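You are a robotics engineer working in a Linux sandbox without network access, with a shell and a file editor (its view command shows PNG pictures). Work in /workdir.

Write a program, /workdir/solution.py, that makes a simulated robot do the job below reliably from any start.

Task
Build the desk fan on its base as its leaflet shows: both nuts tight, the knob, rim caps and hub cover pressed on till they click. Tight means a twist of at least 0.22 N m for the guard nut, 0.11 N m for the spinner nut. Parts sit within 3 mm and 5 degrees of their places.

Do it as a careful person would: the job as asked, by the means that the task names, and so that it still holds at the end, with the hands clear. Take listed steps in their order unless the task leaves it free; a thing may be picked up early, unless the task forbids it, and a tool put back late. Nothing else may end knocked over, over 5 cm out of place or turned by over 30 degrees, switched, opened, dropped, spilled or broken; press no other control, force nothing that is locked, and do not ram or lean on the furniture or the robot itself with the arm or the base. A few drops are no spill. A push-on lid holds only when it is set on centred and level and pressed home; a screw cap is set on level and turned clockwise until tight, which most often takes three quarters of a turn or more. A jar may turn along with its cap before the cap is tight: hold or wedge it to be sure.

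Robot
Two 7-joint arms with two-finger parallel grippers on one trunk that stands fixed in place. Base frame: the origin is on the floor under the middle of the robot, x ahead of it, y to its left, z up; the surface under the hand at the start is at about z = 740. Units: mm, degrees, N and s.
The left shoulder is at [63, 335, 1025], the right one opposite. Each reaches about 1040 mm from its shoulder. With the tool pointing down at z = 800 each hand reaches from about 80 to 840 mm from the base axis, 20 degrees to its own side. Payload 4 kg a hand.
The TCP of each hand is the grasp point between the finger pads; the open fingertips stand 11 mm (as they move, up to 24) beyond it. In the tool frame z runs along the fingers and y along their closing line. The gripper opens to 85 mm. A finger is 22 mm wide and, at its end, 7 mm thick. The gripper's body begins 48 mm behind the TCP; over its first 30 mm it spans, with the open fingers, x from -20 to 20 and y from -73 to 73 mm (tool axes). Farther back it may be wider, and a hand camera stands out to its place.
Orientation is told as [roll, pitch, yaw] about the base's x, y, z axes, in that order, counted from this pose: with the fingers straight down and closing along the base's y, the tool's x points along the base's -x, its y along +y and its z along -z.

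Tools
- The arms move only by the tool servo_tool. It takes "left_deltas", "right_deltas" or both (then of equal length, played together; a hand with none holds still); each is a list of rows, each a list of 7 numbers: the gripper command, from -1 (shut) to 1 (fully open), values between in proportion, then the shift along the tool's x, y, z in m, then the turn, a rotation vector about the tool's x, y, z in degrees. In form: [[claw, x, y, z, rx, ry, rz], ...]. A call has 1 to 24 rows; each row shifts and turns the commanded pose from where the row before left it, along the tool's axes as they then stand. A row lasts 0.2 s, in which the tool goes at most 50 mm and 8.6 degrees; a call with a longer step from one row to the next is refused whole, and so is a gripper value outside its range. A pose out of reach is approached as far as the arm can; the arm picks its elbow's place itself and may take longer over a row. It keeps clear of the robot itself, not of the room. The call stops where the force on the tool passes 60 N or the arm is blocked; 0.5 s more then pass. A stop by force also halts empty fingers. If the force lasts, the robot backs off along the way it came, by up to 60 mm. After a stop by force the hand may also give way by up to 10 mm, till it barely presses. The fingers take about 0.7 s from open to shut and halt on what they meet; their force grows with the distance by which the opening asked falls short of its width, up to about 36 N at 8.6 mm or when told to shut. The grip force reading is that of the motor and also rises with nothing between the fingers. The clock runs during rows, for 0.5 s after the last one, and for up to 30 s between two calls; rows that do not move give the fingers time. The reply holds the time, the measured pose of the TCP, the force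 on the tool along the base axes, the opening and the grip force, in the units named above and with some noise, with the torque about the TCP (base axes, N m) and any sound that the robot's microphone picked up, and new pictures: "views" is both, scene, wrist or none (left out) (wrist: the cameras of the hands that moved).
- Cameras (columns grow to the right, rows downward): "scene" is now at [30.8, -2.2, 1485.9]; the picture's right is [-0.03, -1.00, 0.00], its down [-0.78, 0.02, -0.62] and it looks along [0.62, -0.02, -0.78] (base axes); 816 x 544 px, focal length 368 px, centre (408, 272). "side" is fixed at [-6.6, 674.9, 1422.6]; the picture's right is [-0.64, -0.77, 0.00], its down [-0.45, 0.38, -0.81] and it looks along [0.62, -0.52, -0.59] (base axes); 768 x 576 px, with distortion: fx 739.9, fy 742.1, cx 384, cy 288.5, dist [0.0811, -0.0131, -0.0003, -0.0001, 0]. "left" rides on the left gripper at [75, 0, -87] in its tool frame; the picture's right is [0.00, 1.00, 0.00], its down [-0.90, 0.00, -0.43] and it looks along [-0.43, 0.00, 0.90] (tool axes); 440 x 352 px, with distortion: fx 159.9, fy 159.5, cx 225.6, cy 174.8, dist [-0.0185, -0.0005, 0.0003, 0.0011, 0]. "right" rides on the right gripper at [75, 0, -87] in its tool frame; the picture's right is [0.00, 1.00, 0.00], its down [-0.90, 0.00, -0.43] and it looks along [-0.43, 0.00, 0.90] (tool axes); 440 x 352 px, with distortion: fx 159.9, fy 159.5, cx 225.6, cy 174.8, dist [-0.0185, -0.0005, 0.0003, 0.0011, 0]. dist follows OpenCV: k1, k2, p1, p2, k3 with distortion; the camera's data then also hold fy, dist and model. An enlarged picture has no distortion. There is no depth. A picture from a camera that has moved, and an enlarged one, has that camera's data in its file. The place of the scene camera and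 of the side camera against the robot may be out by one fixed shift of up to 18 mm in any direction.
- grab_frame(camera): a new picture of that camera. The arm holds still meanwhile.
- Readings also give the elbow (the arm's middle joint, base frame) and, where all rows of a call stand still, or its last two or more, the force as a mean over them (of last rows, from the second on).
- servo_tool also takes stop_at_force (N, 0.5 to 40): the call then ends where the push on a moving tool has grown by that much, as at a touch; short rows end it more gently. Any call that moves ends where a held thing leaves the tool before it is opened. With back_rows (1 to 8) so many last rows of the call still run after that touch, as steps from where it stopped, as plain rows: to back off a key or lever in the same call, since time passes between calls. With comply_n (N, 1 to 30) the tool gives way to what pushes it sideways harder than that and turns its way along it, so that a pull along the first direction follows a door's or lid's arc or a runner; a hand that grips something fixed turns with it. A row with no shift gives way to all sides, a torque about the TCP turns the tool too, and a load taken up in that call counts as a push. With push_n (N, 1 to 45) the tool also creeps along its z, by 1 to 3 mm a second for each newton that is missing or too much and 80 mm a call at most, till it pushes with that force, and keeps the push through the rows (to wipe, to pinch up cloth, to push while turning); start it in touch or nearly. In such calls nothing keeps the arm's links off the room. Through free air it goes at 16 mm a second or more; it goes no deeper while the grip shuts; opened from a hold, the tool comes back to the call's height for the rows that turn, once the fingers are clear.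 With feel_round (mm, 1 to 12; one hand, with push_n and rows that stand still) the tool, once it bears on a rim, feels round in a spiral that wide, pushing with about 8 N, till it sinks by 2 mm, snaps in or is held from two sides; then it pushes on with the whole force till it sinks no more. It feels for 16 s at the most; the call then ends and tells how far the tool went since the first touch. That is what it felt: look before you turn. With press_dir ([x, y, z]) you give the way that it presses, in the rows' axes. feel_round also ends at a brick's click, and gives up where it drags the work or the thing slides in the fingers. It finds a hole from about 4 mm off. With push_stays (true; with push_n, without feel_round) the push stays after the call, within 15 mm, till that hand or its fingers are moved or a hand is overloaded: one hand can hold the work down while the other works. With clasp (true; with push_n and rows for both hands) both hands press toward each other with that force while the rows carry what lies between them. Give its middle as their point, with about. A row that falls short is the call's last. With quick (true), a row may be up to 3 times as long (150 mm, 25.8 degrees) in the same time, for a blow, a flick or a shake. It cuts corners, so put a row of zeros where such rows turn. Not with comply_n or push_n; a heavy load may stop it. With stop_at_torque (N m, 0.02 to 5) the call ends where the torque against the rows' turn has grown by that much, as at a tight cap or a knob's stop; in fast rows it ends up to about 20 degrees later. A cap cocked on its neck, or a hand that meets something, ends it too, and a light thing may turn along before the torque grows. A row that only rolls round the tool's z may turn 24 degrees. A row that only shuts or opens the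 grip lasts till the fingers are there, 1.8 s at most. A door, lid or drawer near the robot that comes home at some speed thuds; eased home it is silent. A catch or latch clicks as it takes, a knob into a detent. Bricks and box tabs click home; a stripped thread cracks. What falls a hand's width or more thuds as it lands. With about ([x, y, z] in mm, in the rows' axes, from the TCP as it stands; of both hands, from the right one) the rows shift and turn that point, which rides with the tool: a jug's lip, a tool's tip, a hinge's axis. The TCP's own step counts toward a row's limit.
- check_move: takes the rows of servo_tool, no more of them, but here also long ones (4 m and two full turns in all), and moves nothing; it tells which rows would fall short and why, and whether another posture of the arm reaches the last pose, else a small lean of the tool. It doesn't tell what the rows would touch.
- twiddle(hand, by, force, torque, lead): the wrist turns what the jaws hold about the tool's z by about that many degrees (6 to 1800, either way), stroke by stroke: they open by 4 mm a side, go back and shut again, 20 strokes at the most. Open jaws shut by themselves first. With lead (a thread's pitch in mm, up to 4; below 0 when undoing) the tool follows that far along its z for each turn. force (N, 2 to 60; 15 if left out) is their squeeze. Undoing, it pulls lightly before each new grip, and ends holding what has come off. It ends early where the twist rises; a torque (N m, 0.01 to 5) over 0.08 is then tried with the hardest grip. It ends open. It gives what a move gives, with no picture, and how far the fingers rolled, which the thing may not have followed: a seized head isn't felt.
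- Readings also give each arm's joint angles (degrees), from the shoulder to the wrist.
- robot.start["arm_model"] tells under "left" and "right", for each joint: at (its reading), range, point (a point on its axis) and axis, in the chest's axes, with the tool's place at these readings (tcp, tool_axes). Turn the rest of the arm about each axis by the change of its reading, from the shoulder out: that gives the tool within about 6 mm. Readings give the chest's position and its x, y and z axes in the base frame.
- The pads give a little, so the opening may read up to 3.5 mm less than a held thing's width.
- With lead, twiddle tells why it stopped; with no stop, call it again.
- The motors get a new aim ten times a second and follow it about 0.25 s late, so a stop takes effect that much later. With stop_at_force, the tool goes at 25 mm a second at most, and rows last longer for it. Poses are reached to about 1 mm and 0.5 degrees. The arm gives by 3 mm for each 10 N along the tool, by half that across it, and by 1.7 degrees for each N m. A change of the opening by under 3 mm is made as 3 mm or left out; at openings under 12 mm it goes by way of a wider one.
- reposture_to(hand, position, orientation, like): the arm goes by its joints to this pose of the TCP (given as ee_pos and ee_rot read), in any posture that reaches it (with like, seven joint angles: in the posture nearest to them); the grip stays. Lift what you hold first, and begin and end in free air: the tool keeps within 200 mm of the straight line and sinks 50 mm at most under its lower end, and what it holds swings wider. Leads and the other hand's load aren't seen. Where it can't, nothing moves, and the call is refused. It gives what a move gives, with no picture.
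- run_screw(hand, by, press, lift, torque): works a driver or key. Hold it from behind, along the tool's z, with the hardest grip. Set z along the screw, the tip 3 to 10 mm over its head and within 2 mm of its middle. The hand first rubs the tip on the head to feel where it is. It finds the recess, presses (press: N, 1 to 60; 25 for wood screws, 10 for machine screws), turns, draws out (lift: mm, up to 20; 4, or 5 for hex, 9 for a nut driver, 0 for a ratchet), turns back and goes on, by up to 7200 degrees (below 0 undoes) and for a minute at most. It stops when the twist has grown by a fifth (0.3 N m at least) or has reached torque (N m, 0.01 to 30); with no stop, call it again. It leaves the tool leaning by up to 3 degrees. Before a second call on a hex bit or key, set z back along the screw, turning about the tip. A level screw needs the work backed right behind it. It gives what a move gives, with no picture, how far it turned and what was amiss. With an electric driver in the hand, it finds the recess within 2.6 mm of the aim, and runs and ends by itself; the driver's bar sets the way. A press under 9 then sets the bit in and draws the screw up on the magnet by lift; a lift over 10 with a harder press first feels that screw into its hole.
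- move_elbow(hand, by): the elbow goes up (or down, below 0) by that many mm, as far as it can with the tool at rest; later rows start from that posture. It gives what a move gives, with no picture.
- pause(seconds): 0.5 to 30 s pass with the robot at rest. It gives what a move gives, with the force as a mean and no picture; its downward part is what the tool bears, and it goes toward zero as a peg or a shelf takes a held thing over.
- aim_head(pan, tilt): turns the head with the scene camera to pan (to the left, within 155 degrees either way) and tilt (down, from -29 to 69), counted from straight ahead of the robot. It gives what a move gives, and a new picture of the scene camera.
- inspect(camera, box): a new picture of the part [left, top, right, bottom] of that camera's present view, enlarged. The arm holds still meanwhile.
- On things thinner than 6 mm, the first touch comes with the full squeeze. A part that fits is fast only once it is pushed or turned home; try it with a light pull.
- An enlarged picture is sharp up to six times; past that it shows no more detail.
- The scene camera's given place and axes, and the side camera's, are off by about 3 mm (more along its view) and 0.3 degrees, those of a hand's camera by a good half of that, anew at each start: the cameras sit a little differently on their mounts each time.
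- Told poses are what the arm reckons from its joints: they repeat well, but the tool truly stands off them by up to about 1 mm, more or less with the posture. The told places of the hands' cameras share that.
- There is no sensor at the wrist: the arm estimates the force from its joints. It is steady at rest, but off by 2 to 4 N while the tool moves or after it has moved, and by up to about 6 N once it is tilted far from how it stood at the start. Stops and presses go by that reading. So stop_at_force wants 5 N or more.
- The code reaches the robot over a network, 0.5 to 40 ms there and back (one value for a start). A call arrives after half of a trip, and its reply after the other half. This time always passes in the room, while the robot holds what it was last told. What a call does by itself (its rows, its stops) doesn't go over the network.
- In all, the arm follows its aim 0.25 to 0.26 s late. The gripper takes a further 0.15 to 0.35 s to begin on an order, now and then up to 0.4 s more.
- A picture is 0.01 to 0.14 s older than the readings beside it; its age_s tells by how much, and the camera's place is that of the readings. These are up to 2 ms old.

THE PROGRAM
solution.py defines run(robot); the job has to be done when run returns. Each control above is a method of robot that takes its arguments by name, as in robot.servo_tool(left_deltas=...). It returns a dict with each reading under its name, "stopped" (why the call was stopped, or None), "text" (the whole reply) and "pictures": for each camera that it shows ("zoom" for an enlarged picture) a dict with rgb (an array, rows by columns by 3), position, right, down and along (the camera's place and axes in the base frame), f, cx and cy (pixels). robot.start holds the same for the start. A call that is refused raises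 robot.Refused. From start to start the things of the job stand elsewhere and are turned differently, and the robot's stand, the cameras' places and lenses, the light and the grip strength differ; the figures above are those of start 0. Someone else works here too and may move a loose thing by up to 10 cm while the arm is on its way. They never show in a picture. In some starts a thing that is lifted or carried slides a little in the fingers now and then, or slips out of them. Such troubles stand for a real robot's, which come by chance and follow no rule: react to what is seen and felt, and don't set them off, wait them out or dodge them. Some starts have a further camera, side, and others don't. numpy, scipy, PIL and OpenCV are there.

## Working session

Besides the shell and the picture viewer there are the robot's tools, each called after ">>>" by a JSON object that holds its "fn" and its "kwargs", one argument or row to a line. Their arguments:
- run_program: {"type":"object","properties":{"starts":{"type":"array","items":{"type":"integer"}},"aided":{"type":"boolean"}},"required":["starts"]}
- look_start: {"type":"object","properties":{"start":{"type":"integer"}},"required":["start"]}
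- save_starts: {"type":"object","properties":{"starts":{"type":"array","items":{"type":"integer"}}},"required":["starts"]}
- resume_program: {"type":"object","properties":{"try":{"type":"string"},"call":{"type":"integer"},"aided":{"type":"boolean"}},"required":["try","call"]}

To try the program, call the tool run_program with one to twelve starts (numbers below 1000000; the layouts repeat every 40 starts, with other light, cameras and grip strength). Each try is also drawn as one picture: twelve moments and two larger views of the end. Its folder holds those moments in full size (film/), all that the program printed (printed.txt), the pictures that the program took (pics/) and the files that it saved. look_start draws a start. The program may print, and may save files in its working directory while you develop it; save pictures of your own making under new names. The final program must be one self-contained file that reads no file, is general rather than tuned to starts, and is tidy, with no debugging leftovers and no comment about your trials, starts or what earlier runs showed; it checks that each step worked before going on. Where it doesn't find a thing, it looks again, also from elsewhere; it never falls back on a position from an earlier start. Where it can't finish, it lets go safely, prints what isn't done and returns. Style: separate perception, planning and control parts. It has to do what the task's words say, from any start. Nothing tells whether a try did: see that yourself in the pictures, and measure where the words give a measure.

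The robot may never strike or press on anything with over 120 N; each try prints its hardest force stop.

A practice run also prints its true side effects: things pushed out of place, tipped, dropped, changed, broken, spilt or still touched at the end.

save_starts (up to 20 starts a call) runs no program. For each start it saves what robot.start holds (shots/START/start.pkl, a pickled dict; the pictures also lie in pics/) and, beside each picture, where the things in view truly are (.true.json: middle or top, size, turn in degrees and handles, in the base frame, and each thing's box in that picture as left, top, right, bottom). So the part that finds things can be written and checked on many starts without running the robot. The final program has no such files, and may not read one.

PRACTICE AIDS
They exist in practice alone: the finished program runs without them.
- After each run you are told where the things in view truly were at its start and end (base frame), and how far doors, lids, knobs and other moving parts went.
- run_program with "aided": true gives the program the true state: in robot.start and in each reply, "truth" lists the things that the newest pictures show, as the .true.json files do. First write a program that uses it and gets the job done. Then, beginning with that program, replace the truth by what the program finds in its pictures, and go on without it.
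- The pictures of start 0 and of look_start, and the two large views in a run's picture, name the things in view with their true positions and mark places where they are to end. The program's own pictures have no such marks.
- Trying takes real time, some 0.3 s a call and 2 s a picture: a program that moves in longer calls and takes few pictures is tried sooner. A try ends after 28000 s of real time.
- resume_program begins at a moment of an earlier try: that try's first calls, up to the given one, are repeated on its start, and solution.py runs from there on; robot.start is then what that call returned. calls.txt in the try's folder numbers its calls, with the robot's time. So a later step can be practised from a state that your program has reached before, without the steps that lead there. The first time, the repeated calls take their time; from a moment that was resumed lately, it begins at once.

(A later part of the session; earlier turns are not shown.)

>>> {"fn": "run_program", "kwargs": {
  "starts": [88,90,93,97,104,111,113,126,135,142],
  "aided": true
}}

```text
start 88: the program ran to its end; ended at 994 s after 494 calls; force stops 0; side effects: none; picture: runs/068_start88/film.png
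truly, at the start (base frame, mm): desk fan base middle [531.0, 65.0, 818.0], turned -98.0 degrees; pegged fan guard middle [630.0, 274.0, 770.0], turned -88.0 degrees; fan propeller middle [357.0, -138.0, 753.0], turned -150.0 degrees; domed fan guard middle [630.0, -141.0, 767.0], turned -174.0 degrees; guard nut middle [679.0, 416.0, 750.0], turned -88.0 degrees; spinner nut middle [609.0, 413.0, 751.0], turned -88.0 degrees; rim cap middle [495.0, 354.0, 751.0], turned -88.0 degrees; rim cap middle [497.0, 304.0, 751.0], turned -88.0 degrees; rim cap middle [499.0, 254.0, 751.0], turned -88.0 degrees; rim cap middle [501.0, 204.0, 751.0], turned -88.0 degrees; hub cover middle [493.0, -350.0, 752.0], turned 165.0 degrees; fan speed knob middle [468.0, 437.0, 752.0], turned 53.0 degrees; fan nuts tray middle [598.0, 313.0, 745.0], turned -88.0 degrees; fan blade tray middle [611.0, -205.0, 745.0], turned -90.0 degrees
truly, at the end (base frame, mm): desk fan base middle [339.0, 67.0, 818.0], turned -97.0 degrees; pegged fan guard middle [370.0, 63.0, 866.0], turned -98.0 degrees; fan propeller middle [365.0, 58.0, 874.0], turned -128.0 degrees; domed fan guard middle [370.0, 62.0, 899.0], turned -98.0 degrees; guard nut middle [370.0, 63.0, 851.0], turned -134.0 degrees; spinner nut middle [370.0, 63.0, 895.0], turned -136.0 degrees; rim cap middle [315.0, 135.0, 890.0], turned -140.0 degrees; rim cap middle [442.0, 118.0, 890.0], turned -50.0 degrees; rim cap middle [425.0, -8.0, 890.0], turned 42.0 degrees; rim cap middle [299.0, 8.0, 890.0], turned 149.0 degrees; hub cover middle [370.0, 62.0, 919.0], turned -143.0 degrees; fan speed knob middle [266.0, 77.0, 776.0], turned -19.0 degrees; stock card middle [90.0, -567.0, 851.0], turned -176.0 degrees; fan nuts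 tray middle [598.0, 313.0, 745.0], turned -88.0 degrees
DROPPED rim cap at [296.   5. 953.]
Trouble: the left arm was stopped: the held thing left the tool (emulated).
DROPPED rim cap at [503. 253. 985.]
Trouble: the left arm was stopped: the held thing left the tool (emulated).
DROPPED rim cap at [490. 353. 985.]
Trouble: the left arm was stopped: the held thing left the tool (emulated).

start 90: the program ran to its end; ended at 1088 s after 518 calls; force stops 0; side effects: none; picture: runs/068_start90/film.png
truly, at the start (base frame, mm): desk fan base middle [602.0, 39.0, 818.0], turned -90.0 degrees; pegged fan guard middle [621.0, 230.0, 770.0], turned -91.0 degrees; fan propeller middle [553.0, -158.0, 757.0], turned -94.0 degrees; domed fan guard middle [639.0, -314.0, 767.0], turned -94.0 degrees; guard nut middle [678.0, 369.0, 750.0], turned -91.0 degrees; spinner nut middle [608.0, 370.0, 751.0], turned -91.0 degrees; rim cap middle [490.0, 317.0, 751.0], turned -91.0 degrees; rim cap middle [489.0, 267.0, 751.0], turned -91.0 degrees; rim cap middle [489.0, 217.0, 751.0], turned -91.0 degrees; rim cap middle [488.0, 167.0, 751.0], turned -91.0 degrees; hub cover middle [501.0, -353.0, 752.0], turned -35.0 degrees; fan speed knob middle [535.0, 484.0, 748.0], turned 25.0 degrees; fan blade tray middle [602.0, -239.0, 745.0], turned -94.0 degrees; fan nuts tray middle [591.0, 270.0, 745.0], turned -91.0 degrees; desk fan leaflet middle [875.0, -280.0, 873.0], turned -90.0 degrees
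truly, at the end (base frame, mm): desk fan base middle [364.0, -4.0, 818.0], turned -91.0 degrees; pegged fan guard middle [395.0, -4.0, 866.0], turned 89.0 degrees; fan propeller middle [396.0, -11.0, 874.0], turned -81.0 degrees; domed fan guard middle [396.0, -5.0, 899.0], turned -91.0 degrees; guard nut middle [395.0, -4.0, 851.0], turned -146.0 degrees; spinner nut middle [395.0, -4.0, 895.0], turned -150.0 degrees; rim cap middle [332.0, 60.0, 890.0], turned -141.0 degrees; rim cap middle [459.0, 59.0, 890.0], turned -35.0 degrees; rim cap middle [458.0, -69.0, 890.0], turned -117.0 degrees; rim cap middle [331.0, -67.0, 890.0], turned 152.0 degrees; hub cover middle [396.0, -5.0, 919.0], turned 11.0 degrees; fan speed knob middle [290.0, -3.0, 776.0], turned -43.0 degrees; stock card middle [90.0, -617.0, 851.0], turned -176.0 degrees; fan nuts tray middle [591.0, 270.0, 745.0], turned -91.0 degrees
DROPPED pegged guard at [391. -16. 986.]
Trouble: the left arm was stopped: the held thing left the tool (emulated).
DROPPED guard nut at [396.  -3. 986.]
Trouble: the left arm was stopped: the held thing left the tool (emulated).
Trouble: the guard nut is stuck above its seat.
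Trouble: the fingers did not get the propeller.
DROPPED rim cap at [330.  62. 940.]
Trouble: the left arm was stopped: the held thing left the tool (emulated).

start 93: the program ran to its end; ended at 887 s after 439 calls; force stops 0; side effects: none; picture: runs/068_start93/film.png
truly, at the start (base frame, mm): desk fan base middle [707.0, 16.0, 818.0], turned 80.0 degrees; pegged fan guard middle [718.0, 239.0, 770.0], turned -93.0 degrees; fan propeller middle [644.0, -196.0, 757.0], turned -92.0 degrees; domed fan guard middle [737.0, -348.0, 767.0], turned -92.0 degrees; guard nut middle [780.0, 376.0, 750.0], turned -93.0 degrees; spinner nut middle [710.0, 379.0, 751.0], turned -93.0 degrees; rim cap middle [591.0, 330.0, 751.0], turned -93.0 degrees; rim cap middle [588.0, 280.0, 751.0], turned -93.0 degrees; rim cap middle [586.0, 230.0, 751.0], turned -93.0 degrees; rim cap middle [583.0, 180.0, 751.0], turned -93.0 degrees; hub cover middle [786.0, -207.0, 752.0], turned -47.0 degrees; fan speed knob middle [641.0, 388.0, 752.0], turned -93.0 degrees; fan blade tray middle [697.0, -275.0, 745.0], turned -92.0 degrees; fan nuts tray middle [690.0, 280.0, 745.0], turned -93.0 degrees
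truly, at the end (base frame, mm): desk fan base middle [548.0, -4.0, 818.0], turned 80.0 degrees; pegged fan guard middle [518.0, 1.0, 866.0], turned -99.0 degrees; fan propeller middle [520.0, -7.0, 874.0], turned -73.0 degrees; domed fan guard middle [518.0, 1.0, 899.0], turned -99.0 degrees; guard nut middle [518.0, 1.0, 851.0], turned -142.0 degrees; spinner nut middle [518.0, 1.0, 895.0], turned -132.0 degrees; rim cap middle [570.0, -73.0, 890.0], turned -146.0 degrees; rim cap middle [445.0, -52.0, 890.0], turned -41.0 degrees; rim cap middle [466.0, 74.0, 890.0], turned -130.0 degrees; rim cap middle [591.0, 53.0, 890.0], turned -35.0 degrees; hub cover middle [518.0, 1.0, 919.0], turned -151.0 degrees; fan speed knob middle [621.0, -17.0, 776.0], turned -121.0 degrees; stock card middle [190.0, -617.0, 851.0], turned -176.0 degrees
DROPPED guard nut at [516.   2. 954.]
Trouble: the left arm was stopped: the held thing left the tool (emulated).
DROPPED propeller at [517.   2. 942.]
Trouble: the right arm was stopped: the held thing left the tool (emulated).
DROPPED rim cap at [441. -55. 941.]
Trouble: the left arm was stopped: the held thing left the tool (emulated).

start 97: the program ran to its end; ended at 2443 s after 458 calls; force stops 0; side effects: none; picture: runs/068_start97/film.png
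truly, at the start (base frame, mm): desk fan base middle [573.0, -75.0, 818.0], turned -96.0 degrees; pegged fan guard middle [641.0, 135.0, 770.0], turned -90.0 degrees; fan propeller middle [552.0, -323.0, 757.0], turned -92.0 degrees; domed fan guard middle [645.0, -476.0, 767.0], turned -92.0 degrees; guard nut middle [696.0, 275.0, 750.0], turned -90.0 degrees; spinner nut middle [626.0, 275.0, 751.0], turned -90.0 degrees; rim cap middle [509.0, 220.0, 751.0], turned -90.0 degrees; rim cap middle [509.0, 170.0, 751.0], turned -90.0 degrees; rim cap middle [509.0, 120.0, 751.0], turned -90.0 degrees; rim cap middle [509.0, 70.0, 751.0], turned -90.0 degrees; hub cover middle [524.0, -510.0, 752.0], turned 180.0 degrees; fan speed knob middle [557.0, 408.0, 748.0], turned 21.0 degrees; fan nuts tray middle [611.0, 175.0, 745.0], turned -90.0 degrees
truly, at the end (base frame, mm): desk fan base middle [405.0, -110.0, 818.0], turned -95.0 degrees; pegged fan guard middle [436.0, -113.0, 866.0], turned -96.0 degrees; fan propeller middle [552.0, -323.0, 757.0], turned -92.0 degrees; domed fan guard middle [645.0, -476.0, 767.0], turned -92.0 degrees; guard nut middle [436.0, -113.0, 851.0], turned 45.0 degrees; spinner nut middle [626.0, 275.0, 751.0], turned -90.0 degrees; rim cap middle [509.0, 220.0, 751.0], turned -90.0 degrees; rim cap middle [509.0, 170.0, 751.0], turned -90.0 degrees; rim cap middle [509.0, 120.0, 751.0], turned -90.0 degrees; rim cap middle [509.0, 70.0, 751.0], turned -90.0 degrees; hub cover middle [524.0, -510.0, 752.0], turned 180.0 degrees; fan speed knob middle [332.0, -103.0, 776.0], turned -43.0 degrees; fan blade tray middle [604.0, -402.0, 745.0], turned -92.0 degrees
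DROPPED guard nut at [600. 137. 984.]
Trouble: the left arm was stopped: the held thing left the tool (emulated).
Trouble: the guard nut does not come tight.
Trouble: the guard nut does not come tight.
Trouble: the guard nut does not come tight.
Trouble: the guard nut does not come tight.
Trouble: the guard nut does not come tight.
Trouble: the guard nut does not come tight.
Trouble: the guard nut does not come tight.
Not done: guard nut, propeller, spinner nut, domed guard, rim cap, rim cap, rim cap, rim cap, hub cover.

start 104: the program ran to its end; ended at 829 s after 464 calls; force stops 0; side effects: none; picture: runs/068_start104/film.png
truly, at the start (base frame, mm): desk fan base middle [671.0, -86.0, 818.0], turned -87.0 degrees; pegged fan guard middle [691.0, 135.0, 770.0], turned -90.0 degrees; fan propeller middle [451.0, -230.0, 753.0], turned -151.0 degrees; domed fan guard middle [716.0, -458.0, 767.0], turned 175.0 degrees; guard nut middle [746.0, 275.0, 750.0], turned -90.0 degrees; spinner nut middle [676.0, 275.0, 751.0], turned -90.0 degrees; rim cap middle [559.0, 220.0, 751.0], turned -90.0 degrees; rim cap middle [559.0, 170.0, 751.0], turned -90.0 degrees; rim cap middle [559.0, 120.0, 751.0], turned -90.0 degrees; rim cap middle [559.0, 70.0, 751.0], turned -90.0 degrees; hub cover middle [770.0, -273.0, 752.0], turned 139.0 degrees; fan speed knob middle [517.0, 367.0, 748.0], turned 154.0 degrees; fan blade tray middle [661.0, -384.0, 745.0], turned -92.0 degrees; fan nuts tray middle [661.0, 175.0, 745.0], turned -90.0 degrees; desk fan leaflet middle [923.0, -362.0, 873.0], turned -90.0 degrees
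truly, at the end (base frame, mm): desk fan base middle [382.0, -47.0, 818.0], turned -87.0 degrees; pegged fan guard middle [413.0, -46.0, 866.0], turned -87.0 degrees; fan propeller middle [451.0, -230.0, 753.0], turned -151.0 degrees; domed fan guard middle [716.0, -458.0, 767.0], turned 175.0 degrees; guard nut middle [417.0, -40.0, 860.0], turned -123.0 degrees; spinner nut middle [676.0, 275.0, 751.0], turned -90.0 degrees; rim cap middle [559.0, 220.0, 751.0], turned -90.0 degrees; rim cap middle [559.0, 170.0, 751.0], turned -90.0 degrees; rim cap middle [559.0, 120.0, 751.0], turned -90.0 degrees; rim cap middle [559.0, 70.0, 751.0], turned -90.0 degrees; hub cover middle [770.0, -273.0, 752.0], turned 139.0 degrees; fan speed knob middle [308.0, -51.0, 776.0], turned 108.0 degrees; stock card middle [140.0, -717.0, 851.0], turned -176.0 degrees; fan blade tray middle [661.0, -384.0, 745.0], turned -92.0 degrees
DROPPED guard nut at [413. -46. 985.]
Trouble: the left arm was stopped: the held thing left the tool (emulated).
Trouble: no guard nut is in sight.
Trouble: no guard nut is in sight.
Trouble: no guard nut is in sight.
Trouble: no guard nut is in sight.
Trouble: no guard nut is in sight.
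Trouble: no guard nut is in sight.
Trouble: no guard nut is in sight.
Not done: guard nut, propeller, spinner nut, domed guard, rim cap, rim cap, rim cap, rim cap, hub cover.

start 111: the program ran to its end; ended at 1301 s after 643 calls; force stops 0; side effects: none; picture: runs/068_start111/film.png
truly, at the start (base frame, mm): desk fan base middle [672.0, -42.0, 818.0], turned -86.0 degrees; pegged fan guard middle [666.0, 175.0, 770.0], turned -95.0 degrees; fan propeller middle [613.0, -226.0, 757.0], turned -90.0 degrees; domed fan guard middle [711.0, -375.0, 767.0], turned -90.0 degrees; guard nut middle [732.0, 310.0, 750.0], turned -95.0 degrees; spinner nut middle [663.0, 315.0, 751.0], turned -95.0 degrees; rim cap middle [541.0, 270.0, 751.0], turned -95.0 degrees; rim cap middle [537.0, 220.0, 751.0], turned -95.0 degrees; rim cap middle [533.0, 170.0, 751.0], turned -95.0 degrees; rim cap middle [529.0, 121.0, 751.0], turned -95.0 degrees; hub cover middle [780.0, -254.0, 752.0], turned -74.0 degrees; fan speed knob middle [607.0, 449.0, 748.0], turned 52.0 degrees; fan nuts tray middle [639.0, 217.0, 745.0], turned -95.0 degrees
truly, at the end (base frame, mm): desk fan base middle [443.0, -70.0, 818.0], turned -86.0 degrees; pegged fan guard middle [474.0, -68.0, 866.0], turned -86.0 degrees; fan propeller middle [477.0, -75.0, 874.0], turned -70.0 degrees; domed fan guard middle [475.0, -68.0, 899.0], turned -86.0 degrees; guard nut middle [474.0, -68.0, 851.0], turned -142.0 degrees; spinner nut middle [474.0, -68.0, 895.0], turned -130.0 degrees; rim cap middle [533.0, 0.0, 890.0], turned -33.0 degrees; rim cap middle [406.0, -9.0, 890.0], turned -152.0 degrees; rim cap middle [543.0, -127.0, 890.0], turned 97.0 degrees; rim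 cap middle [416.0, -136.0, 890.0], turned -130.0 degrees; hub cover middle [475.0, -68.0, 919.0], turned 150.0 degrees; fan speed knob middle [369.0, -75.0, 776.0], turned 148.0 degrees; stock card middle [140.0, -667.0, 851.0], turned -176.0 degrees
DROPPED knob at [608. 449. 985.]
Trouble: the left arm was stopped: the held thing left the tool (emulated).
DROPPED domed guard at [ 713. -375.  864.]
Trouble: the right arm was stopped: the held thing left the tool (emulated).
DROPPED rim cap at [534. 120. 984.]
Trouble: the left arm was stopped: the held thing left the tool (emulated).
DROPPED rim cap at [ 540. -125.  984.]
Trouble: the left arm was stopped: the held thing left the tool (emulated).
DROPPED rim cap at [539.  57. 985.]
Trouble: the left arm was stopped: the held thing left the tool (emulated).

start 113: the program ran to its end; ended at 2077 s after 439 calls; force stops 0; side effects: none; picture: runs/068_start113/film.png
truly, at the start (base frame, mm): desk fan base middle [683.0, -25.0, 818.0], turned -90.0 degrees; pegged fan guard middle [729.0, 174.0, 770.0], turned -92.0 degrees; fan propeller middle [642.0, -221.0, 757.0], turned -87.0 degrees; domed fan guard middle [748.0, -365.0, 767.0], turned -87.0 degrees; guard nut middle [789.0, 312.0, 750.0], turned -92.0 degrees; spinner nut middle [719.0, 314.0, 751.0], turned -92.0 degrees; rim cap middle [600.0, 264.0, 751.0], turned -92.0 degrees; rim cap middle [598.0, 214.0, 751.0], turned -92.0 degrees; rim cap middle [596.0, 164.0, 751.0], turned -92.0 degrees; rim cap middle [594.0, 114.0, 751.0], turned -92.0 degrees; hub cover middle [808.0, -240.0, 752.0], turned 171.0 degrees; fan speed knob middle [597.0, 437.0, 748.0], turned -123.0 degrees
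truly, at the end (base frame, mm): desk fan base middle [459.0, -49.0, 818.0], turned -92.0 degrees; pegged fan guard middle [490.0, -51.0, 866.0], turned -93.0 degrees; fan propeller middle [642.0, -221.0, 757.0], turned -87.0 degrees; domed fan guard middle [748.0, -365.0, 767.0], turned -87.0 degrees; guard nut middle [490.0, -50.0, 851.0], turned -153.0 degrees; spinner nut middle [719.0, 315.0, 751.0], turned -92.0 degrees; rim cap middle [600.0, 264.0, 751.0], turned -92.0 degrees; rim cap middle [598.0, 214.0, 751.0], turned -92.0 degrees; rim cap middle [596.0, 164.0, 751.0], turned -92.0 degrees; rim cap middle [594.0, 114.0, 751.0], turned -92.0 degrees; hub cover middle [808.0, -240.0, 752.0], turned 171.0 degrees; fan speed knob middle [385.0, -46.0, 776.0], turned 178.0 degrees; stock card middle [190.0, -667.0, 851.0], turned -176.0 degrees
DROPPED guard nut at [743. 313. 985.]
Trouble: the left arm was stopped: the held thing left the tool (emulated).
Trouble: the guard nut is not seen in the fingers.
Trouble: the guard nut does not come tight.
Trouble: the guard nut does not come tight.
Trouble: the guard nut does not come tight.
Trouble: the guard nut does not come tight.
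Trouble: the guard nut does not come tight.
Trouble: the guard nut does not come tight.
Not done: guard nut, propeller, spinner nut, domed guard, rim cap, rim cap, rim cap, rim cap, hub cover.

start 126: the program ran to its end; ended at 1006 s after 495 calls; force stops 0; side effects: none; picture: runs/068_start126/film.png
truly, at the start (base frame, mm): desk fan base middle [691.0, 31.0, 818.0], turned 82.0 degrees; pegged fan guard middle [691.0, 235.0, 770.0], turned -90.0 degrees; fan propeller middle [612.0, -182.0, 757.0], turned -90.0 degrees; domed fan guard middle [709.0, -332.0, 767.0], turned -90.0 degrees; guard nut middle [746.0, 375.0, 750.0], turned -90.0 degrees; spinner nut middle [676.0, 375.0, 751.0], turned -90.0 degrees; rim cap middle [559.0, 320.0, 751.0], turned -90.0 degrees; rim cap middle [559.0, 270.0, 751.0], turned -90.0 degrees; rim cap middle [559.0, 220.0, 751.0], turned -90.0 degrees; rim cap middle [559.0, 170.0, 751.0], turned -90.0 degrees; hub cover middle [576.0, -366.0, 752.0], turned -118.0 degrees; fan speed knob middle [572.0, 466.0, 748.0], turned -60.0 degrees; fan nuts tray middle [661.0, 275.0, 745.0], turned -90.0 degrees; fan blade tray middle [666.0, -260.0, 745.0], turned -90.0 degrees
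truly, at the end (base frame, mm): desk fan base middle [510.0, -12.0, 818.0], turned 81.0 degrees; pegged fan guard middle [479.0, -7.0, 866.0], turned -99.0 degrees; fan propeller middle [481.0, -15.0, 874.0], turned -75.0 degrees; domed fan guard middle [479.0, -8.0, 899.0], turned -9.0 degrees; guard nut middle [479.0, -7.0, 851.0], turned -128.0 degrees; spinner nut middle [479.0, -7.0, 895.0], turned -133.0 degrees; rim cap middle [532.0, -80.0, 890.0], turned -141.0 degrees; rim cap middle [406.0, -60.0, 890.0], turned -41.0 degrees; rim cap middle [427.0, 66.0, 890.0], turned -133.0 degrees; rim cap middle [552.0, 46.0, 890.0], turned -46.0 degrees; hub cover middle [479.0, -8.0, 919.0], turned -78.0 degrees; fan speed knob middle [583.0, -23.0, 776.0], turned 100.0 degrees; stock card middle [140.0, -617.0, 851.0], turned -176.0 degrees
DROPPED knob at [585. -24. 906.]
Trouble: the left arm was stopped: the held thing left the tool (emulated).
DROPPED guard nut at [746. 375. 840.]
Trouble: the left arm was stopped: the held thing left the tool (emulated).
DROPPED rim cap at [425.  69. 941.]
Trouble: the left arm was stopped: the held thing left the tool (emulated).
DROPPED hub cover at [479.  -7. 984.]
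Trouble: the right arm was stopped: the held thing left the tool (emulated).

start 135: the program ran to its end; ended at 1024 s after 518 calls; force stops 0; side effects: none; picture: runs/068_start135/film.png
truly, at the start (base frame, mm): desk fan base middle [688.0, 20.0, 818.0], turned 95.0 degrees; pegged fan guard middle [660.0, 240.0, 770.0], turned -91.0 degrees; fan propeller middle [589.0, -214.0, 757.0], turned -86.0 degrees; domed fan guard middle [698.0, -356.0, 767.0], turned -86.0 degrees; guard nut middle [718.0, 379.0, 750.0], turned -91.0 degrees; spinner nut middle [648.0, 380.0, 751.0], turned -91.0 degrees; rim cap middle [530.0, 328.0, 751.0], turned -91.0 degrees; rim cap middle [529.0, 278.0, 751.0], turned -91.0 degrees; rim cap middle [527.0, 228.0, 751.0], turned -91.0 degrees; rim cap middle [526.0, 178.0, 751.0], turned -91.0 degrees; hub cover middle [715.0, -216.0, 752.0], turned -56.0 degrees; fan speed knob middle [518.0, 494.0, 748.0], turned 76.0 degrees; fan nuts tray middle [631.0, 281.0, 745.0], turned -91.0 degrees; fan blade tray middle [650.0, -288.0, 745.0], turned -86.0 degrees
truly, at the end (base frame, mm): desk fan base middle [546.0, -11.0, 818.0], turned 94.0 degrees; pegged fan guard middle [515.0, -13.0, 866.0], turned -86.0 degrees; fan propeller middle [518.0, -20.0, 874.0], turned -68.0 degrees; domed fan guard middle [515.0, -13.0, 899.0], turned -86.0 degrees; guard nut middle [515.0, -14.0, 851.0], turned -136.0 degrees; spinner nut middle [515.0, -14.0, 895.0], turned -133.0 degrees; rim cap middle [583.0, -72.0, 890.0], turned -139.0 degrees; rim cap middle [456.0, -81.0, 890.0], turned 149.0 degrees; rim cap middle [447.0, 46.0, 890.0], turned -114.0 degrees; rim cap middle [574.0, 55.0, 890.0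], turned -37.0 degrees; hub cover middle [515.0, -13.0, 919.0], turned -26.0 degrees; fan speed knob middle [620.0, -6.0, 776.0], turned 23.0 degrees; stock card middle [140.0, -617.0, 851.0], turned -176.0 degrees
DROPPED knob at [517. 493. 985.]
Trouble: the left arm was stopped: the held thing left the tool (emulated).
DROPPED spinner nut at [516. -14. 945.]
Trouble: the left arm was stopped: the held thing left the tool (emulated).
DROPPED rim cap at [523. 228. 985.]
Trouble: the left arm was stopped: the held thing left the tool (emulated).
DROPPED rim cap at [517. 209. 984.]
Trouble: the left arm was stopped: the held thing left the tool (emulated).
DROPPED rim cap at [534. 327. 985.]
Trouble: the left arm was stopped: the held thing left the tool (emulated).
DROPPED hub cover at [ 714. -217.  840.]
Trouble: the right arm was stopped: the held thing left the tool (emulated).

start 142: the program ran to its end; ended at 774 s after 444 calls; force stops 0; side effects: none; picture: runs/068_start142/film.png
truly, at the start (base frame, mm): desk fan base middle [613.0, -87.0, 818.0], turned -98.0 degrees; pegged fan guard middle [641.0, 135.0, 770.0], turned -90.0 degrees; fan propeller middle [544.0, -286.0, 757.0], turned -93.0 degrees; domed fan guard middle [634.0, -440.0, 767.0], turned -93.0 degrees; guard nut middle [696.0, 275.0, 750.0], turned -90.0 degrees; spinner nut middle [626.0, 275.0, 751.0], turned -90.0 degrees; rim cap middle [509.0, 220.0, 751.0], turned -90.0 degrees; rim cap middle [509.0, 170.0, 751.0], turned -90.0 degrees; rim cap middle [509.0, 120.0, 751.0], turned -90.0 degrees; rim cap middle [509.0, 70.0, 751.0], turned -90.0 degrees; hub cover middle [706.0, -289.0, 752.0], turned -18.0 degrees; fan speed knob middle [390.0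, 293.0, 748.0], turned 156.0 degrees; fan nuts tray middle [611.0, 175.0, 745.0], turned -90.0 degrees; fan blade tray middle [595.0, -366.0, 745.0], turned -93.0 degrees
truly, at the end (base frame, mm): desk fan base middle [391.0, -98.0, 818.0], turned -98.0 degrees; pegged fan guard middle [422.0, -103.0, 866.0], turned -98.0 degrees; fan propeller middle [544.0, -286.0, 757.0], turned -93.0 degrees; domed fan guard middle [634.0, -440.0, 767.0], turned -93.0 degrees; guard nut middle [468.0, -34.0, 762.0], turned 35.0 degrees; spinner nut middle [530.0, 287.0, 751.0], turned -97.0 degrees; rim cap middle [509.0, 220.0, 751.0], turned -90.0 degrees; rim cap middle [509.0, 170.0, 751.0], turned -90.0 degrees; rim cap middle [509.0, 120.0, 751.0], turned -90.0 degrees; rim cap middle [509.0, 70.0, 751.0], turned -90.0 degrees; hub cover middle [706.0, -289.0, 752.0], turned -18.0 degrees; fan speed knob middle [318.0, -88.0, 776.0], turned 112.0 degrees; fan blade tray middle [595.0, -366.0, 745.0], turned -93.0 degrees
DROPPED pegged guard at [641. 213. 985.]
Trouble: the left arm was stopped: the held thing left the tool (emulated).
DROPPED guard nut at [446. -68. 986.]
Trouble: the left arm was stopped: the held thing left the tool (emulated).
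Trouble: no guard nut is in sight.
Trouble: the guard nut is not where it was.
Trouble: no guard nut is in sight.
Trouble: no guard nut is in sight.
Trouble: no guard nut is in sight.
Trouble: no guard nut is in sight.
Trouble: no guard nut is in sight.
Not done: guard nut, propeller, spinner nut, domed guard, rim cap, rim cap, rim cap, rim cap, hub cover.
```

```bash
cd /workdir; ls runs/068_start97 | head -30; grep -n "DROPPED" runs/068_start97/trace.txt; awk '/DROPPED/{f=1} f{print; if(++n>70) exit}' runs/068_start97/trace.txt | cut -c1-210
```

```text
calls.txt
film
film.png
o001_locate_base_base.jpg
o001_locate_base_base.pkl
o002_locate_base.jpg
o002_locate_base.pkl
o003_locate_base.jpg
o003_locate_base.pkl
o004_locate_base.jpg
o004_locate_base.pkl
o005_locate_base.jpg
o005_locate_base.pkl
o006_locate_base.jpg
o006_locate_base.pkl
o007_locate_base.jpg
o007_locate_base.pkl
o008_locate_base.jpg
o008_locate_base.pkl
o009_locate_base.jpg
o009_locate_base.pkl
o010_locate_base.jpg
o010_locate_base.pkl
o011_locate_loose_knob.jpg
o011_locate_loose_knob.pkl
o012_locate_loose_knob.jpg
o012_locate_loose_knob.pkl
o013_locate_base.jpg
o013_locate_base.pkl
o014_locate_held_knob.jpg
73:[ 199.8 #118] >>> DROPPED guard nut at [600. 137. 984.]
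[ 199.8 #118] >>> DROPPED guard nut at [600. 137. 984.]
[ 199.8 #118]    MOVE FAILED left [ 435.3 -107.8  985. ] [165.  244.9  -1.1] [ 10.  41. -22.  61.  14.  80. -10.] w 0.0
[ 199.8 #118] >>> Trouble: the left arm was stopped: the held thing left the tool (emulated).
[ 199.8 #118]    STATE 118
[ 199.8 #118] free_hands
[ 204.3 #121]    (move repeated) left [ 400.  480. 1090.] [ 0.4 -0.4 -0.5] [-29.   8.  -6.  89.   1.  82.   0.]
[ 205.0 #122] survey
[ 206.1 #125]    o024_locate_base [ 431.9 -108.2  740. ] yaw 174.2 tilt 0.0 s 0.95 moved [-3.6 -0.2  0. ] err [-2.  -0.5  0. ] yaw -0.8 cpu 0.3
[ 206.1 #125]    loose [('domed guard', [642.0, -478.0]), ('propeller', [550.0, -318.0]), ('hub cover', [520.0, -510.0]), ('guard nut', [622.0, 132.0]), ('spinner nut', [626.0, 276.0]), ('rim cap', [506.0, 70.0
[ 206.1 #125]    true  [('guard nut', [620.0, 131.0, 750.0], 180)]
[ 210.6 #127]    o025_locate_base [ 434.5 -109.5  740. ] yaw 174.6 tilt 0.0 s 0.99 moved [ 2.6 -1.2  0. ] err [ 0.6 -1.8  0. ] yaw -0.4 cpu 0.2
[ 210.6 #127]    o026_locate_turned_base [ 434.5 -109.5  740. ] yaw 174.6 tilt 0.0 s 1.06 moved [-0. -0.  0.] err [ 0.6 -1.8  0. ] yaw -0.4 cpu 4.4
[ 217.1 #129]    o027_locate_base [ 434.5 -109.3  740.1] yaw 174.6 tilt 0.0 s 0.97 moved [0.  0.1 0. ] err [ 0.7 -1.6  0.1] yaw -0.4 cpu 0.2
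[ 217.1 #130]    o028_locate_base [ 434.6 -109.1  740.1] yaw 174.6 tilt 0.0 s 0.90 moved [0.  0.2 0. ] err [ 0.7 -1.4  0.1] yaw -0.4 cpu 0.2
[ 217.1 #131]    o029_locate_seated_guard_nut [ 434.1 -110.3  845.9] yaw 174.6 tilt 0.0 s 0.06 moved [-0.4 -1.1  1.7] err [-185.9 -241.3  101.9] TRUETILT 180 cpu 0.1
[ 222.5 #134]    (move repeated) right [ 400. -480. 1090.] [-0.2  0.6 -0.4] [-10.   8.  17.  90.  -2.  83.   2.]
[ 222.5 #134] take left guard nut 
[ 225.3 #136]    o030_locate_loose_guard_nut [620.6 131.8 744. ] yaw 1.2 tilt 0.0 s 0.90 moved [-1.4 -0.2 -0. ] err [ 0.6  0.8 -0. ] TRUETILT 180 cpu 0.0
[ 228.8 #138]    o031_locate_loose_guard_nut [620.7 131.7 744. ] yaw 3.0 tilt 0.0 s 0.96 moved [ 0.1 -0.1 -0. ] err [ 0.7  0.7 -0. ] TRUETILT 180 cpu 0.0
[ 234.2 #140]    lowered left touch False at [ 0.1  0.4 -0.3] F [ 0.5 -1.3  0.8] foot 
[ 235.9 #141]    gripped [620.9 132.2 768.2] [  0.1  -0.2 161.2] w 45.5 wrist 12 grasp [ 0.   0.  24.2]
[ 237.8 #142] put_on left guard nut
[ 241.8 #145]    o032_locate_base [ 435.3 -108.   740.1] yaw 174.7 tilt 0.0 s 0.99 moved [ 0.8  1.1 -0. ] err [ 1.5 -0.3  0.1] yaw -0.3 cpu 0.2
[ 243.8 #147]    o033_locate_held_guard_nut [ 436.  -108.1  918.8] yaw 126.4 tilt 0.2 s 0.79 moved [ 0.4 -0.4 -0. ] err [ 1.  -0.1  0.8] TRUETILT 180 cpu 0.1
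[ 243.8 #147]       free [-0.2  0.1 -0.2] tilt 0.9 s 0.78
[ 243.8 #148]    o034_locate_base [ 435.6 -108.4  740. ] yaw 174.7 tilt 0.0 s 0.94 moved [ 0.3 -0.4 -0. ] err [ 1.7 -0.7  0. ] yaw -0.3 cpu 0.2
[ 251.4 #150]    lowered left touch False at [0.2 0.1 1.3] F [-1.7 -0.9 -1.2] foot [ 435.7 -108.2  108.3]
[ 254.7 #152] steady right
[ 260.1 #155]    (move repeated) left [ 400.  480. 1090.] [ 0.4 -0.8  0.4] [-23.   8.   1.  89.  -0.  83.   1.]
[ 262.8 #157]    o035_locate_base [ 434.7 -109.4  740. ] yaw 174.6 tilt 0.0 s 0.99 moved [-1. -1.  0.] err [ 0.8 -1.7  0. ] yaw -0.4 cpu 0.2
[ 262.8 #157] bear_on right  
[ 277.5 #161]    servo_tool right touch  | p [ 334.5 -156.5  789. ] F [-1.1  1.   1.9] w 0.0
[ 277.5 #161]    lowered right touch True at [ 0.6 -0.3  6.1] F [-1.1  1.   1.9] foot 
[ 285.1 #165]    o036_locate_base [ 435.4 -108.2  740. ] yaw 174.7 tilt 0.0 s 0.99 moved [0.8 1.2 0. ] err [ 1.6 -0.5  0. ] yaw -0.3 cpu 0.2
[ 285.1 #166]    o037_locate_base [ 435.5 -108.1  740. ] yaw 174.7 tilt 0.0 s 0.90 moved [ 0.1  0.2 -0. ] err [ 1.7 -0.4  0. ] yaw -0.3 cpu 0.2
[ 285.1 #167]    o038_locate_seated_guard_nut [ 435.4 -107.8  844.7] yaw 174.7 tilt 0.0 s 0.84 moved [-0.1  0.2  0.5] err [1.4 0.2 0.7] TRUETILT 180 cpu 0.2
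[ 285.1 #167] screw left guard nut 
[ 292.3 #170]    lowered left touch False at [-0.2  0.4  0.3] F [ 0.  -2.1 -1.2] foot 
[ 329.7 #171]    twiddle left None  | p [ 434.9 -107.8  869.8] F [ 0.1 -1.  -1.8] w 67.7 540.0 4
[ 378.2 #172]    twiddle left None  | p [ 435.1 -108.6  871.1] F [-0.5 -1.5 -2.1] w 67.7 540.0 5
[ 426.4 #173]    twiddle left None  | p [ 435.2 -106.9  871. ] F [ 0.6 -1.5 -1.1] w 67.7 540.0 5
[ 474.7 #174]    twiddle left None  | p [ 434.9 -107.3  872.1] F [-1.5 -2.4 -0.3] w 67.7 540.0 5
[ 522.3 #175]    twiddle left None  | p [ 435.3 -107.5  872.7] F [ 0.6 -2.4 -0.8] w 67.7 540.0 5
[ 525.0 #177] >>> Trouble: the guard nut does not come tight.
[ 525.0 #177]    STATE 177
[ 525.0 #177] free_hands
[ 533.0 #181]    (move repeated) left [ 400.  480. 1090.] [-0.1 -0.9  0.4] [-12.   8.  14.  90.  -2.  83.   3.]
[ 538.9 #184]    (move repeated) right [ 334.5 -156.6  985. ] [ 0.1 -0.3 -0.9] [-60.  51. -96. 121.  18.  48. 149.]
[ 550.2 #187]    right_elbow right [ 400.6 -480.3 1088.8] [-2.  8. 26. 90. -4. 82.  4.]
[ 550.2 #187] survey
[ 551.3 #190]    o039_locate_base [ 432.  -107.9  740. ] yaw 174.3 tilt 0.0 s 0.96 moved [-3.6  0.2  0. ] err [-1.9 -0.2  0. ] yaw -0.7 cpu 0.3
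[ 551.3 #190]    loose [('domed guard', [642.0, -478.0]), ('propeller', [550.0, -318.0]), ('hub cover', [520.0, -510.0]), ('spinner nut', [626.0, 276.0]), ('rim cap', [506.0, 120.0]), ('rim cap', [506.0, 70.0])
[ 551.3 #190]    true  [('guard nut', [434.0, -108.0, 851.0], 180)]
[ 556.5 #192]    o040_locate_base [ 434.7 -108.8  740. ] yaw 174.7 tilt 0.0 s 0.99 moved [ 2.7 -0.9  0. ] err [ 0.8 -1.1  0. ] yaw -0.3 cpu 0.2
[ 556.5 #192]    o041_locate_turned_base [ 434.7 -108.8  740. ] yaw 174.7 tilt 0.0 s 1.07 moved [-0. -0.  0.] err [ 0.8 -1.1  0. ] yaw -0.3 cpu 4.8
[ 564.2 #194]    o042_locate_base [ 434.7 -108.9  740. ] yaw 174.7 tilt 0.0 s 0.97 moved [ 0. -0.  0.] err [ 0.8 -1.2  0. ] yaw -0.3 cpu 0.2
[ 564.2 #195]    o043_locate_base [ 434.7 -108.7  740. ] yaw 174.7 tilt 0.0 s 0.91 moved [ 0.   0.2 -0. ] err [ 0.8 -1.   0. ] yaw -0.3 cpu 0.2
[ 564.2 #196]    o044_locate_seated_guard_nut [ 434.8 -109.   845.5] yaw 174.7 tilt 0.0 s 0.86 moved [ 0.1 -0.3  1.3] err [ 0.8 -1.   1.5] TRUETILT 180 cpu 0.2
[ 564.2 #196] steady left
[ 572.4 #200]    o045_locate_base [ 435.4 -107.8  740. ] yaw 174.8 tilt 0.0 s 0.99 moved [0.7 0.9 0. ] err [ 1.5 -0.1  0. ] yaw -0.2 cpu 0.2
[ 572.4 #200] bear_on left  
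[ 586.6 #204]    servo_tool left touch  | p [340.8 -39.5 787.3] F [-0.4 -2.9  0. ] w 0.0
[ 586.6 #204]    lowered left touch True at [-0.4 -0.2  7.4] F [-0.4 -2.9  0. ] foot 
[ 593.2 #208]    o046_locate_base [ 434.7 -108.8  740. ] yaw 174.6 tilt 0.0 s 0.99 moved [-0.7 -1.   0. ] err [ 0.9 -1.1  0. ] yaw -0.4 cpu 0.2
[ 593.2 #209]    o047_locate_base [ 434.8 -108.9  740. ] yaw 174.6 tilt 0.0 s 0.90 moved [ 0.1 -0.1  0. ] err [ 1.  -1.2  0. ] yaw -0.4 cpu 0.2
[ 593.2 #210]    o048_locate_seated_guard_nut [ 434.8 -109.3  845.1] yaw 174.6 tilt 0.0 s 0.85 moved [-0.1 -0.4  0.9] err [ 0.8 -1.3  1.1] TRUETILT 180 cpu 0.2
[ 593.2 #210] screw right guard nut 
[ 603.7 #213]    lowered right touch False at [-0.1  0.5 -0.1] F [-0.9 -0.8  0. ] foot 
[ 642.0 #214]    twiddle right None  | p [ 434.2 -108.2  870.2] F [-0.1 -0.8  0.5] w 67.7 540.0 4
[ 690.0 #215]    twiddle right None  | p [ 433.3 -108.4  870. ] F [-0.8 -0.7  0.3] w 67.7 540.0 5
[ 737.8 #216]    twiddle right None  | p [ 434.8 -108.3  872.5] F [-0.4 -0.8  0.8] w 67.7 540.0 5
```

```bash
cd /workdir; cat src/c_parts.py; cat src/b_solids.py
```

```text
class Part:
    """What is known of a part.

    solids: its shape. veil: the space that its fine wires fill. marks: rings by which it is
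    spotted from afar (tone, height, inner and outer radius, the share of that tone that rules
    the part out, the share that suits it). period: it looks the same after this turn, 0 if round.
    width: the opening that holds it. tips: the height of the fingertips over its foot.
    spare: how much higher they still get a hold. holds: where on it the fingers can close;
    on its axis if None.

    A dropped part may be inverted. A plug, which has a socket in its foot, may also be lying.
    These stances are parts of their own, whose upright is the part.
    """

    def __init__(self, name, solids, marks, radius, height, width, tips=2.5, period=0.0,
                 veil=(), holds=None):
        self.name, self.solids, self.marks = name, solids, marks
        self.cover = list(solids) + list(veil)
        self.radius, self.height, self.period = radius, height, period
        self.width, self.tips, self.holds = width, tips, holds
        self.spare = min(8.0, height - 4 - tips)
        self.tone, self.upright = marks[0][0], self
        self.socket = self.lying = self.inverted = None
        self.flip = Pose(UP * height, turn([180, 0, 0]))

    def add_inverted(self, **grip):
        """Gives the part its upside-down stance, which is held in the given way."""
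        solids, cover = ([Turned(solid, self.flip) for solid in group]
                         for group in (self.solids, self.cover))
        marks = [(tone, self.height - z, *ring) for tone, z, *ring in self.marks]
        self.inverted = Part(self.name, solids, marks, self.radius, self.height, **grip)
        self.inverted.cover, self.inverted.upright = cover, self

    @property
    def is_big(self):
        return self.radius > 30

    @property
    def fallen(self):
        return self.upright is not self

    def bounds(self, pose, margin=6.0):
        """Points round the part, to frame a picture."""
        return pose([heading(angle) * (self.radius + margin) + UP * z
                     for angle in range(0, 360, 30) for z in (0, self.height)])


def _round_part(name, tone, radius, height, width, bore=0.0, rounding=(1.2, 0.3)):
    outside = (radius + 3, radius + 7, 0.8, 0.35)
    marks = [(tone, height, max(bore + 2, radius - 7), radius - 1.5, 0.45, 0.9),
             (tone, height, *outside), (tone, 0, *outside),
             (tone, height, 0, bore - 5, 0.9, 0.3) if bore else (tone, 2, 0, radius - 3, 0.45, 0.9)]
    solids = [Tube(tone, radius, 0, height, bore, rounding=rounding)]
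    return Part(name, solids, marks, radius, height, width)


def _plug(name, tone, radius, height, width, socket):
    """A plug with its fallen stances.

    Lying, it has its socket toward +x and is held with the fingertips under its axis.
    If it is as long as it is wide, it can then be held by its ends too.
    """
    plug = _round_part(name, tone, radius, height, width)
    on_side = Turned(plug.solids[0], Pose((height / 2, 0, radius), turn([0, -90, 0])))
    ways = (0, 180, 90, -90) if abs(height - width) < 1 else (0, 180)
    plug.lying = Part(name, [on_side], plug.marks, np.hypot(radius, height / 2), 2 * radius, width,
                      tips=max(radius - 7, 2.5), period=180,
                      holds=[Pose(R=turn(UP * way)) for way in ways])
    plug.lying.spare = radius - 1.5 - plug.lying.tips
    plug.socket, plug.lying.upright = socket, plug
    plug.add_inverted(width=width)
    return plug


def _veil(radius, z):
    return Tube(NOTHING, radius, z, z + 0.5, sharp=False)


PEG_CIRCLE = 90.0
PEG_ANGLES = (45, 135, 225, 315)
SPINDLE = np.array([105.4, 0.0, 0.0])
PLATE_CORNERS = [(x, y) for x in (-35.3, 97.7) for y in (-31.5, 31.5)]

BASE = Part(
    "base",
    [Block(WHITE, (96.5, 31.5), 0, 28.2, at=(31.2, 0), rounding=1.5),
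     Block(WHITE, (66.5, 61.5), 0, 28.2, at=(31.2, 0), rounding=1.5),
     *[Tube(WHITE, 30, 0, 28.2, at=corner, rounding=1.5) for corner in PLATE_CORNERS],
     Tube(STEEL, 3, 28, 38.5, at=SPINDLE, rounding=2),
     Tube(WHITE, 32.6, 45, 100.3, rounding=2),
     Block(WHITE, (15, 5), 28, 86, at=(0, 43), sharp=False),
     Block(WHITE, (15, 5), 28, 86, at=(0, -43), sharp=False),
     Block(NAVY, (9, 52), 62, 80, sharp=False),
     Block(NAVY, (18.1, 18.1), 100, 101.8, rounding=0.3),
     Tube(NAVY, 13.75, 101.8, 117.6, rounding=1.5),
     Tube(STEEL, 6, 117.6, 121),
     Tube(STEEL, 3, 121, 156.5, rounding=1)],
    [(NAVY, 104, 0, 15, 0.3, 0.9), (WHITE, 100, 26, 31, 0.2, 0.9), (WHITE, 28, 48, 58, 0.2, 0.8)],
    radius=135, height=157, width=27.0, tips=105, period=360)

REAR_GUARD = Part(
    "pegged guard",
    [Tube(NAVY, 81.1, 18, 36, bore=77.9), Wire(NAVY, 47, 2.3, 1), Wire(NAVY, 64, 2.3, 1),
     *[Block(NAVY, (5.75, 30), 0, 4, at=heading(a) * 24.25, yaw=a) for a in (0, 90, 180, 270)],
     *[Block(NAVY, (9, 7.8), 30, 36, at=heading(a) * 89, yaw=a, rounding=0.5) for a in PEG_ANGLES],
     *[Tube(NAVY, 2.9, 36, 51.3, at=heading(a) * PEG_CIRCLE, rounding=2) for a in PEG_ANGLES]],
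    [(NAVY, 27, 77, 82, 0.4, 1), (NAVY, 3, 26, 29, 0.3, 1), (NAVY, 36, 104, 112, 0.9, 0.3)],
    radius=98, height=52, width=4.7, tips=21, period=90, veil=[_veil(78, 0)],
    holds=[Pose.level(heading(a) * 79.4, a + side)
           for a in range(0, 360, 90) for side in (90, -90)])

DOME = Part(
    "domed guard",
    [Tube(WHITE, 81, 0, 16, bore=77.7), Wire(WHITE, 40, 33, 1), Wire(WHITE, 62, 33, 1),
     Tube(WHITE, 21, 32, 34), Tube(WHITE, 14.2, 34, 47, rounding=0.5),
     *[Tube(WHITE, 9.4, 0, 6, 3.5, heading(a) * PEG_CIRCLE, 0.5) for a in PEG_ANGLES]],
    [(WHITE, 14, 77, 81, 0.3, 0.9), (WHITE, 47, 0, 12, 0.4, 1), (WHITE, 8, 106, 114, 0.7, 0.2)],
    radius=100, height=47, width=30.1, tips=36, period=90, veil=[_veil(78, 15), _veil(64, 31)])
DOME.add_inverted(width=4.7, tips=34, period=90, holds=REAR_GUARD.holds)

PROPELLER = Part(
    "propeller",
    [Tube(AZURE, 18.9, 0, 26, rounding=0.5), Tube(AZURE, 70, 1, 13, sharp=False),
     Tube(NAVY, 3.25, 25.9, 26.1)],
    [(AZURE, 26, 6, 17, 0.3, 1), (AZURE, 8, 40, 62, 0.15, 0.6), (AZURE, 8, 76, 100, 0.4, 0)],
    radius=70, height=26, width=38.1, tips=15.5)
PROPELLER.cover[1] = Tube(NOTHING, 70, 1, 13)    # between its blades, anything may show
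PROPELLER.add_inverted(width=38.1, tips=21, period=120,
                       holds=[Pose.level((0, 0, 0), yaw) for yaw in range(30, 360, 60)])
BLADE = np.array([(x, y, 0.21 * y) for x, y in ((23, -13.6), (37, -26.6), (61.7, -29), (70, -10),
                                                (70, 10), (61.7, 29), (37, 26.6), (23, 13.6))])
BLADE_HEIGHTS = {PROPELLER: 8.2, PROPELLER.inverted: 17.8}

GUARD_NUT = _round_part("guard nut", WHITE, 23.3, 12.6, 45.6, bore=14.4, rounding=(0.5, 0))
KNOB = _plug("knob", NAVY, 13.88, 16, 27.6, socket=3.3)
SPINNER = _plug("spinner nut", ORANGE, 12.96, 15, 25.7, socket=3.3)
RIM_CAP = _plug("rim cap", ORANGE, 7.42, 15, 14.9, socket=3.3)
HUB_COVER = _plug("hub cover", NAVY, 20.97, 17, 41.2, socket=14.5)


def fingertip(opening):
    """How far the fingertips stand beyond the TCP."""
    return float(np.sqrt(57.0 ** 2 - ((opening - 11) / 2) ** 2) - 32.3)


def hand_solids(opening):
    """The gripper in the tool frame as its camera sees it, a little oversize."""
    tip, half = fingertip(opening), opening / 2
    solids = [Block(HAND, (22, 45), -90, -44, sharp=False)]
    for side in (1, -1):
        solids += [
            Block(HAND, (12, 6), tip - 38, tip + 0.7, at=(0, side * (half + 5.3)), sharp=False),
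            Block(HAND, (15, 12), tip - 45, tip - 14, at=(0, side * (half + 15)), sharp=False),
            Block(HAND, (21, 35), -80, tip - 40, at=(0, side * (half + 33)), sharp=False)]
    return solids


# ============================================================================
# Shapes. A part is a list of solids in its own frame, z up from its foot.
# A solid gives its outline (points, tangents, outward hints, edge rounding)
# and the distance at which rays enter it.
# ============================================================================

NOTHING, WHITE, NAVY, AZURE, ORANGE, STEEL, HAND = range(7)


def _slab(start, rays, low, high):
    """The stretch of each ray in which one coordinate lies between two bounds."""
    rays = np.where(np.abs(rays) < 1e-9, 1e-9, rays)
    a, b = (low - start) / rays, (high - start) / rays
    return np.minimum(a, b), np.maximum(a, b)


def _within_radius(start, rays, radius):
    """The stretch of each ray that lies within a radius of the z axis."""
    a = np.maximum((rays[:, :2] ** 2).sum(1), 1e-12)
    b = rays[:, :2] @ start[:2]
    square = b * b - a * (start[:2] @ start[:2] - radius ** 2)
    root = np.sqrt(np.maximum(square, 0))
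    return (np.where(square > 0, (-b - root) / a, np.inf),
            np.where(square > 0, (-b + root) / a, -np.inf))


def _ring(radius, spacing):
    count = int(max(12, 2 * np.pi * radius / spacing))
    angles = np.arange(count) * 2 * np.pi / count
    outward = np.stack([np.cos(angles), np.sin(angles), 0 * angles], 1)
    return outward, np.cross(UP, outward)


def _line(a, b, outward, rounding, spacing):
    count = int(max(2, np.linalg.norm(b - a) / spacing))
    points = a + np.outer((np.arange(count) + 0.5) / count, b - a)
    return points, np.tile(unit(b - a), (count, 1)), np.tile(outward, (count, 1)), rounding


class Tube:
    """An upright cylinder, with a bore if it has one. rounding: one value, or top and foot."""

    def __init__(self, tone, radius, z0, z1, bore=0.0, at=(0, 0), rounding=0.0, sharp=True):
        self.tone, self.radius, self.z0, self.z1 = tone, radius, z0, z1
        self.bore, self.sharp = bore, sharp
        self.top, self.foot = np.broadcast_to(rounding, 2)
        self.at = np.array([at[0], at[1], 0.0])

    def outline(self, eye, spacing):
        low, high = self.z0 + self.foot, self.z1 - self.top
        for z, side, b in ((high, 1, self.top), (low, -1, self.foot)):
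            out, along = _ring(self.radius, spacing)
            yield self.at + out * (self.radius - b) + UP * z, along, out + side * UP, b
        if self.bore:
            for z, side in ((self.z1, 1), (self.z0, -1)):
                out, along = _ring(self.bore, spacing)
                yield self.at + out * self.bore + UP * z, along, side * UP - out, 0.0
        to_eye = eye - self.at
        reach = np.hypot(*to_eye[:2])
        if reach > self.radius:
            for side in (1, -1):
                out = heading(bearing(to_eye) + side * np.degrees(np.arccos(self.radius / reach)))
                foot = self.at + out * self.radius
                yield _line(foot + UP * low, foot + UP * high, out, 0.0, spacing)

    def hit(self, eye, rays):
        start = eye - self.at
        z_in, z_out = _slab(start[2], rays[:, 2], self.z0, self.z1)
        r_in, r_out = _within_radius(start, rays, self.radius)
        near, far = np.maximum(z_in, r_in), np.minimum(z_out, r_out)
        if self.bore:
            b_in, b_out = _within_radius(start, rays, self.bore)
            near = np.where((b_in < near) & (near < b_out), b_out, near)
        return np.where((near < far) & (far > 0), near, np.inf)


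class Block:
    """An upright box, turned by yaw."""

    def __init__(self, tone, half, z0, z1, at=(0, 0), yaw=0.0, rounding=0.0, sharp=True):
        self.tone, self.rounding, self.sharp = tone, rounding, sharp
        self.half = np.array([half[0], half[1], (z1 - z0) / 2])
        self.pose = Pose.level([at[0], at[1], (z0 + z1) / 2], yaw)

    def outline(self, eye, spacing):
        half = self.half - self.rounding
        for axis in (0, 1):
            along = np.eye(3)[axis] * half[axis]
            for side in (1, -1):
                for level in (1, -1):
                    out = np.eye(3)[1 - axis] * side + UP * level
                    yield _line(self.pose(out * half - along), self.pose(out * half + along),
                                self.pose.R @ out, self.rounding, spacing)

    def hit(self, eye, rays):
        near, far = _slab(self.pose.inverse()(eye), rays @ self.pose.R, -self.half, self.half)
        near, far = near.max(1), far.min(1)
        return np.where((near < far) & (far > 0), near, np.inf)


class Wire:
    """A level ring of round wire."""

    def __init__(self, tone, radius, z, gauge):
        self.tone, self.radius, self.z, self.gauge, self.sharp = tone, radius, z, gauge, True
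        self.hit = Tube(tone, radius + gauge, z - gauge / 2, z + gauge / 2, radius - gauge).hit

    def outline(self, eye, spacing):
        out, along = _ring(self.radius, spacing)
        for side in (1, -1):
            yield out * self.radius + UP * self.z, along, out * side, self.gauge


class Turned:
    """A solid that is put into another attitude."""

    def __init__(self, solid, pose):
        self.solid, self.pose, self.tone, self.sharp = solid, pose, solid.tone, solid.sharp

    def outline(self, eye, spacing):
        for points, along, out, rounding in self.solid.outline(self.pose.inverse()(eye), spacing):
            yield self.pose(points), along @ self.pose.R.T, out @ self.pose.R.T, rounding

    def hit(self, eye, rays):
        return self.solid.hit(self.pose.inverse()(eye), rays @ self.pose.R)


def first_hit(eye, rays, things):
    """Distance to, and tone of, the nearest solid along each ray. things: (solids, pose) pairs."""
    depth, tone = np.full(len(rays), np.inf), np.full(len(rays), NOTHING)
    for solids, pose in things:
        start, local = pose.inverse()(eye), rays @ pose.R
        for solid in solids:
            distance = solid.hit(start, local)
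            nearer = distance < depth
            depth[nearer], tone[nearer] = distance[nearer], solid.tone
    return depth, tone
```

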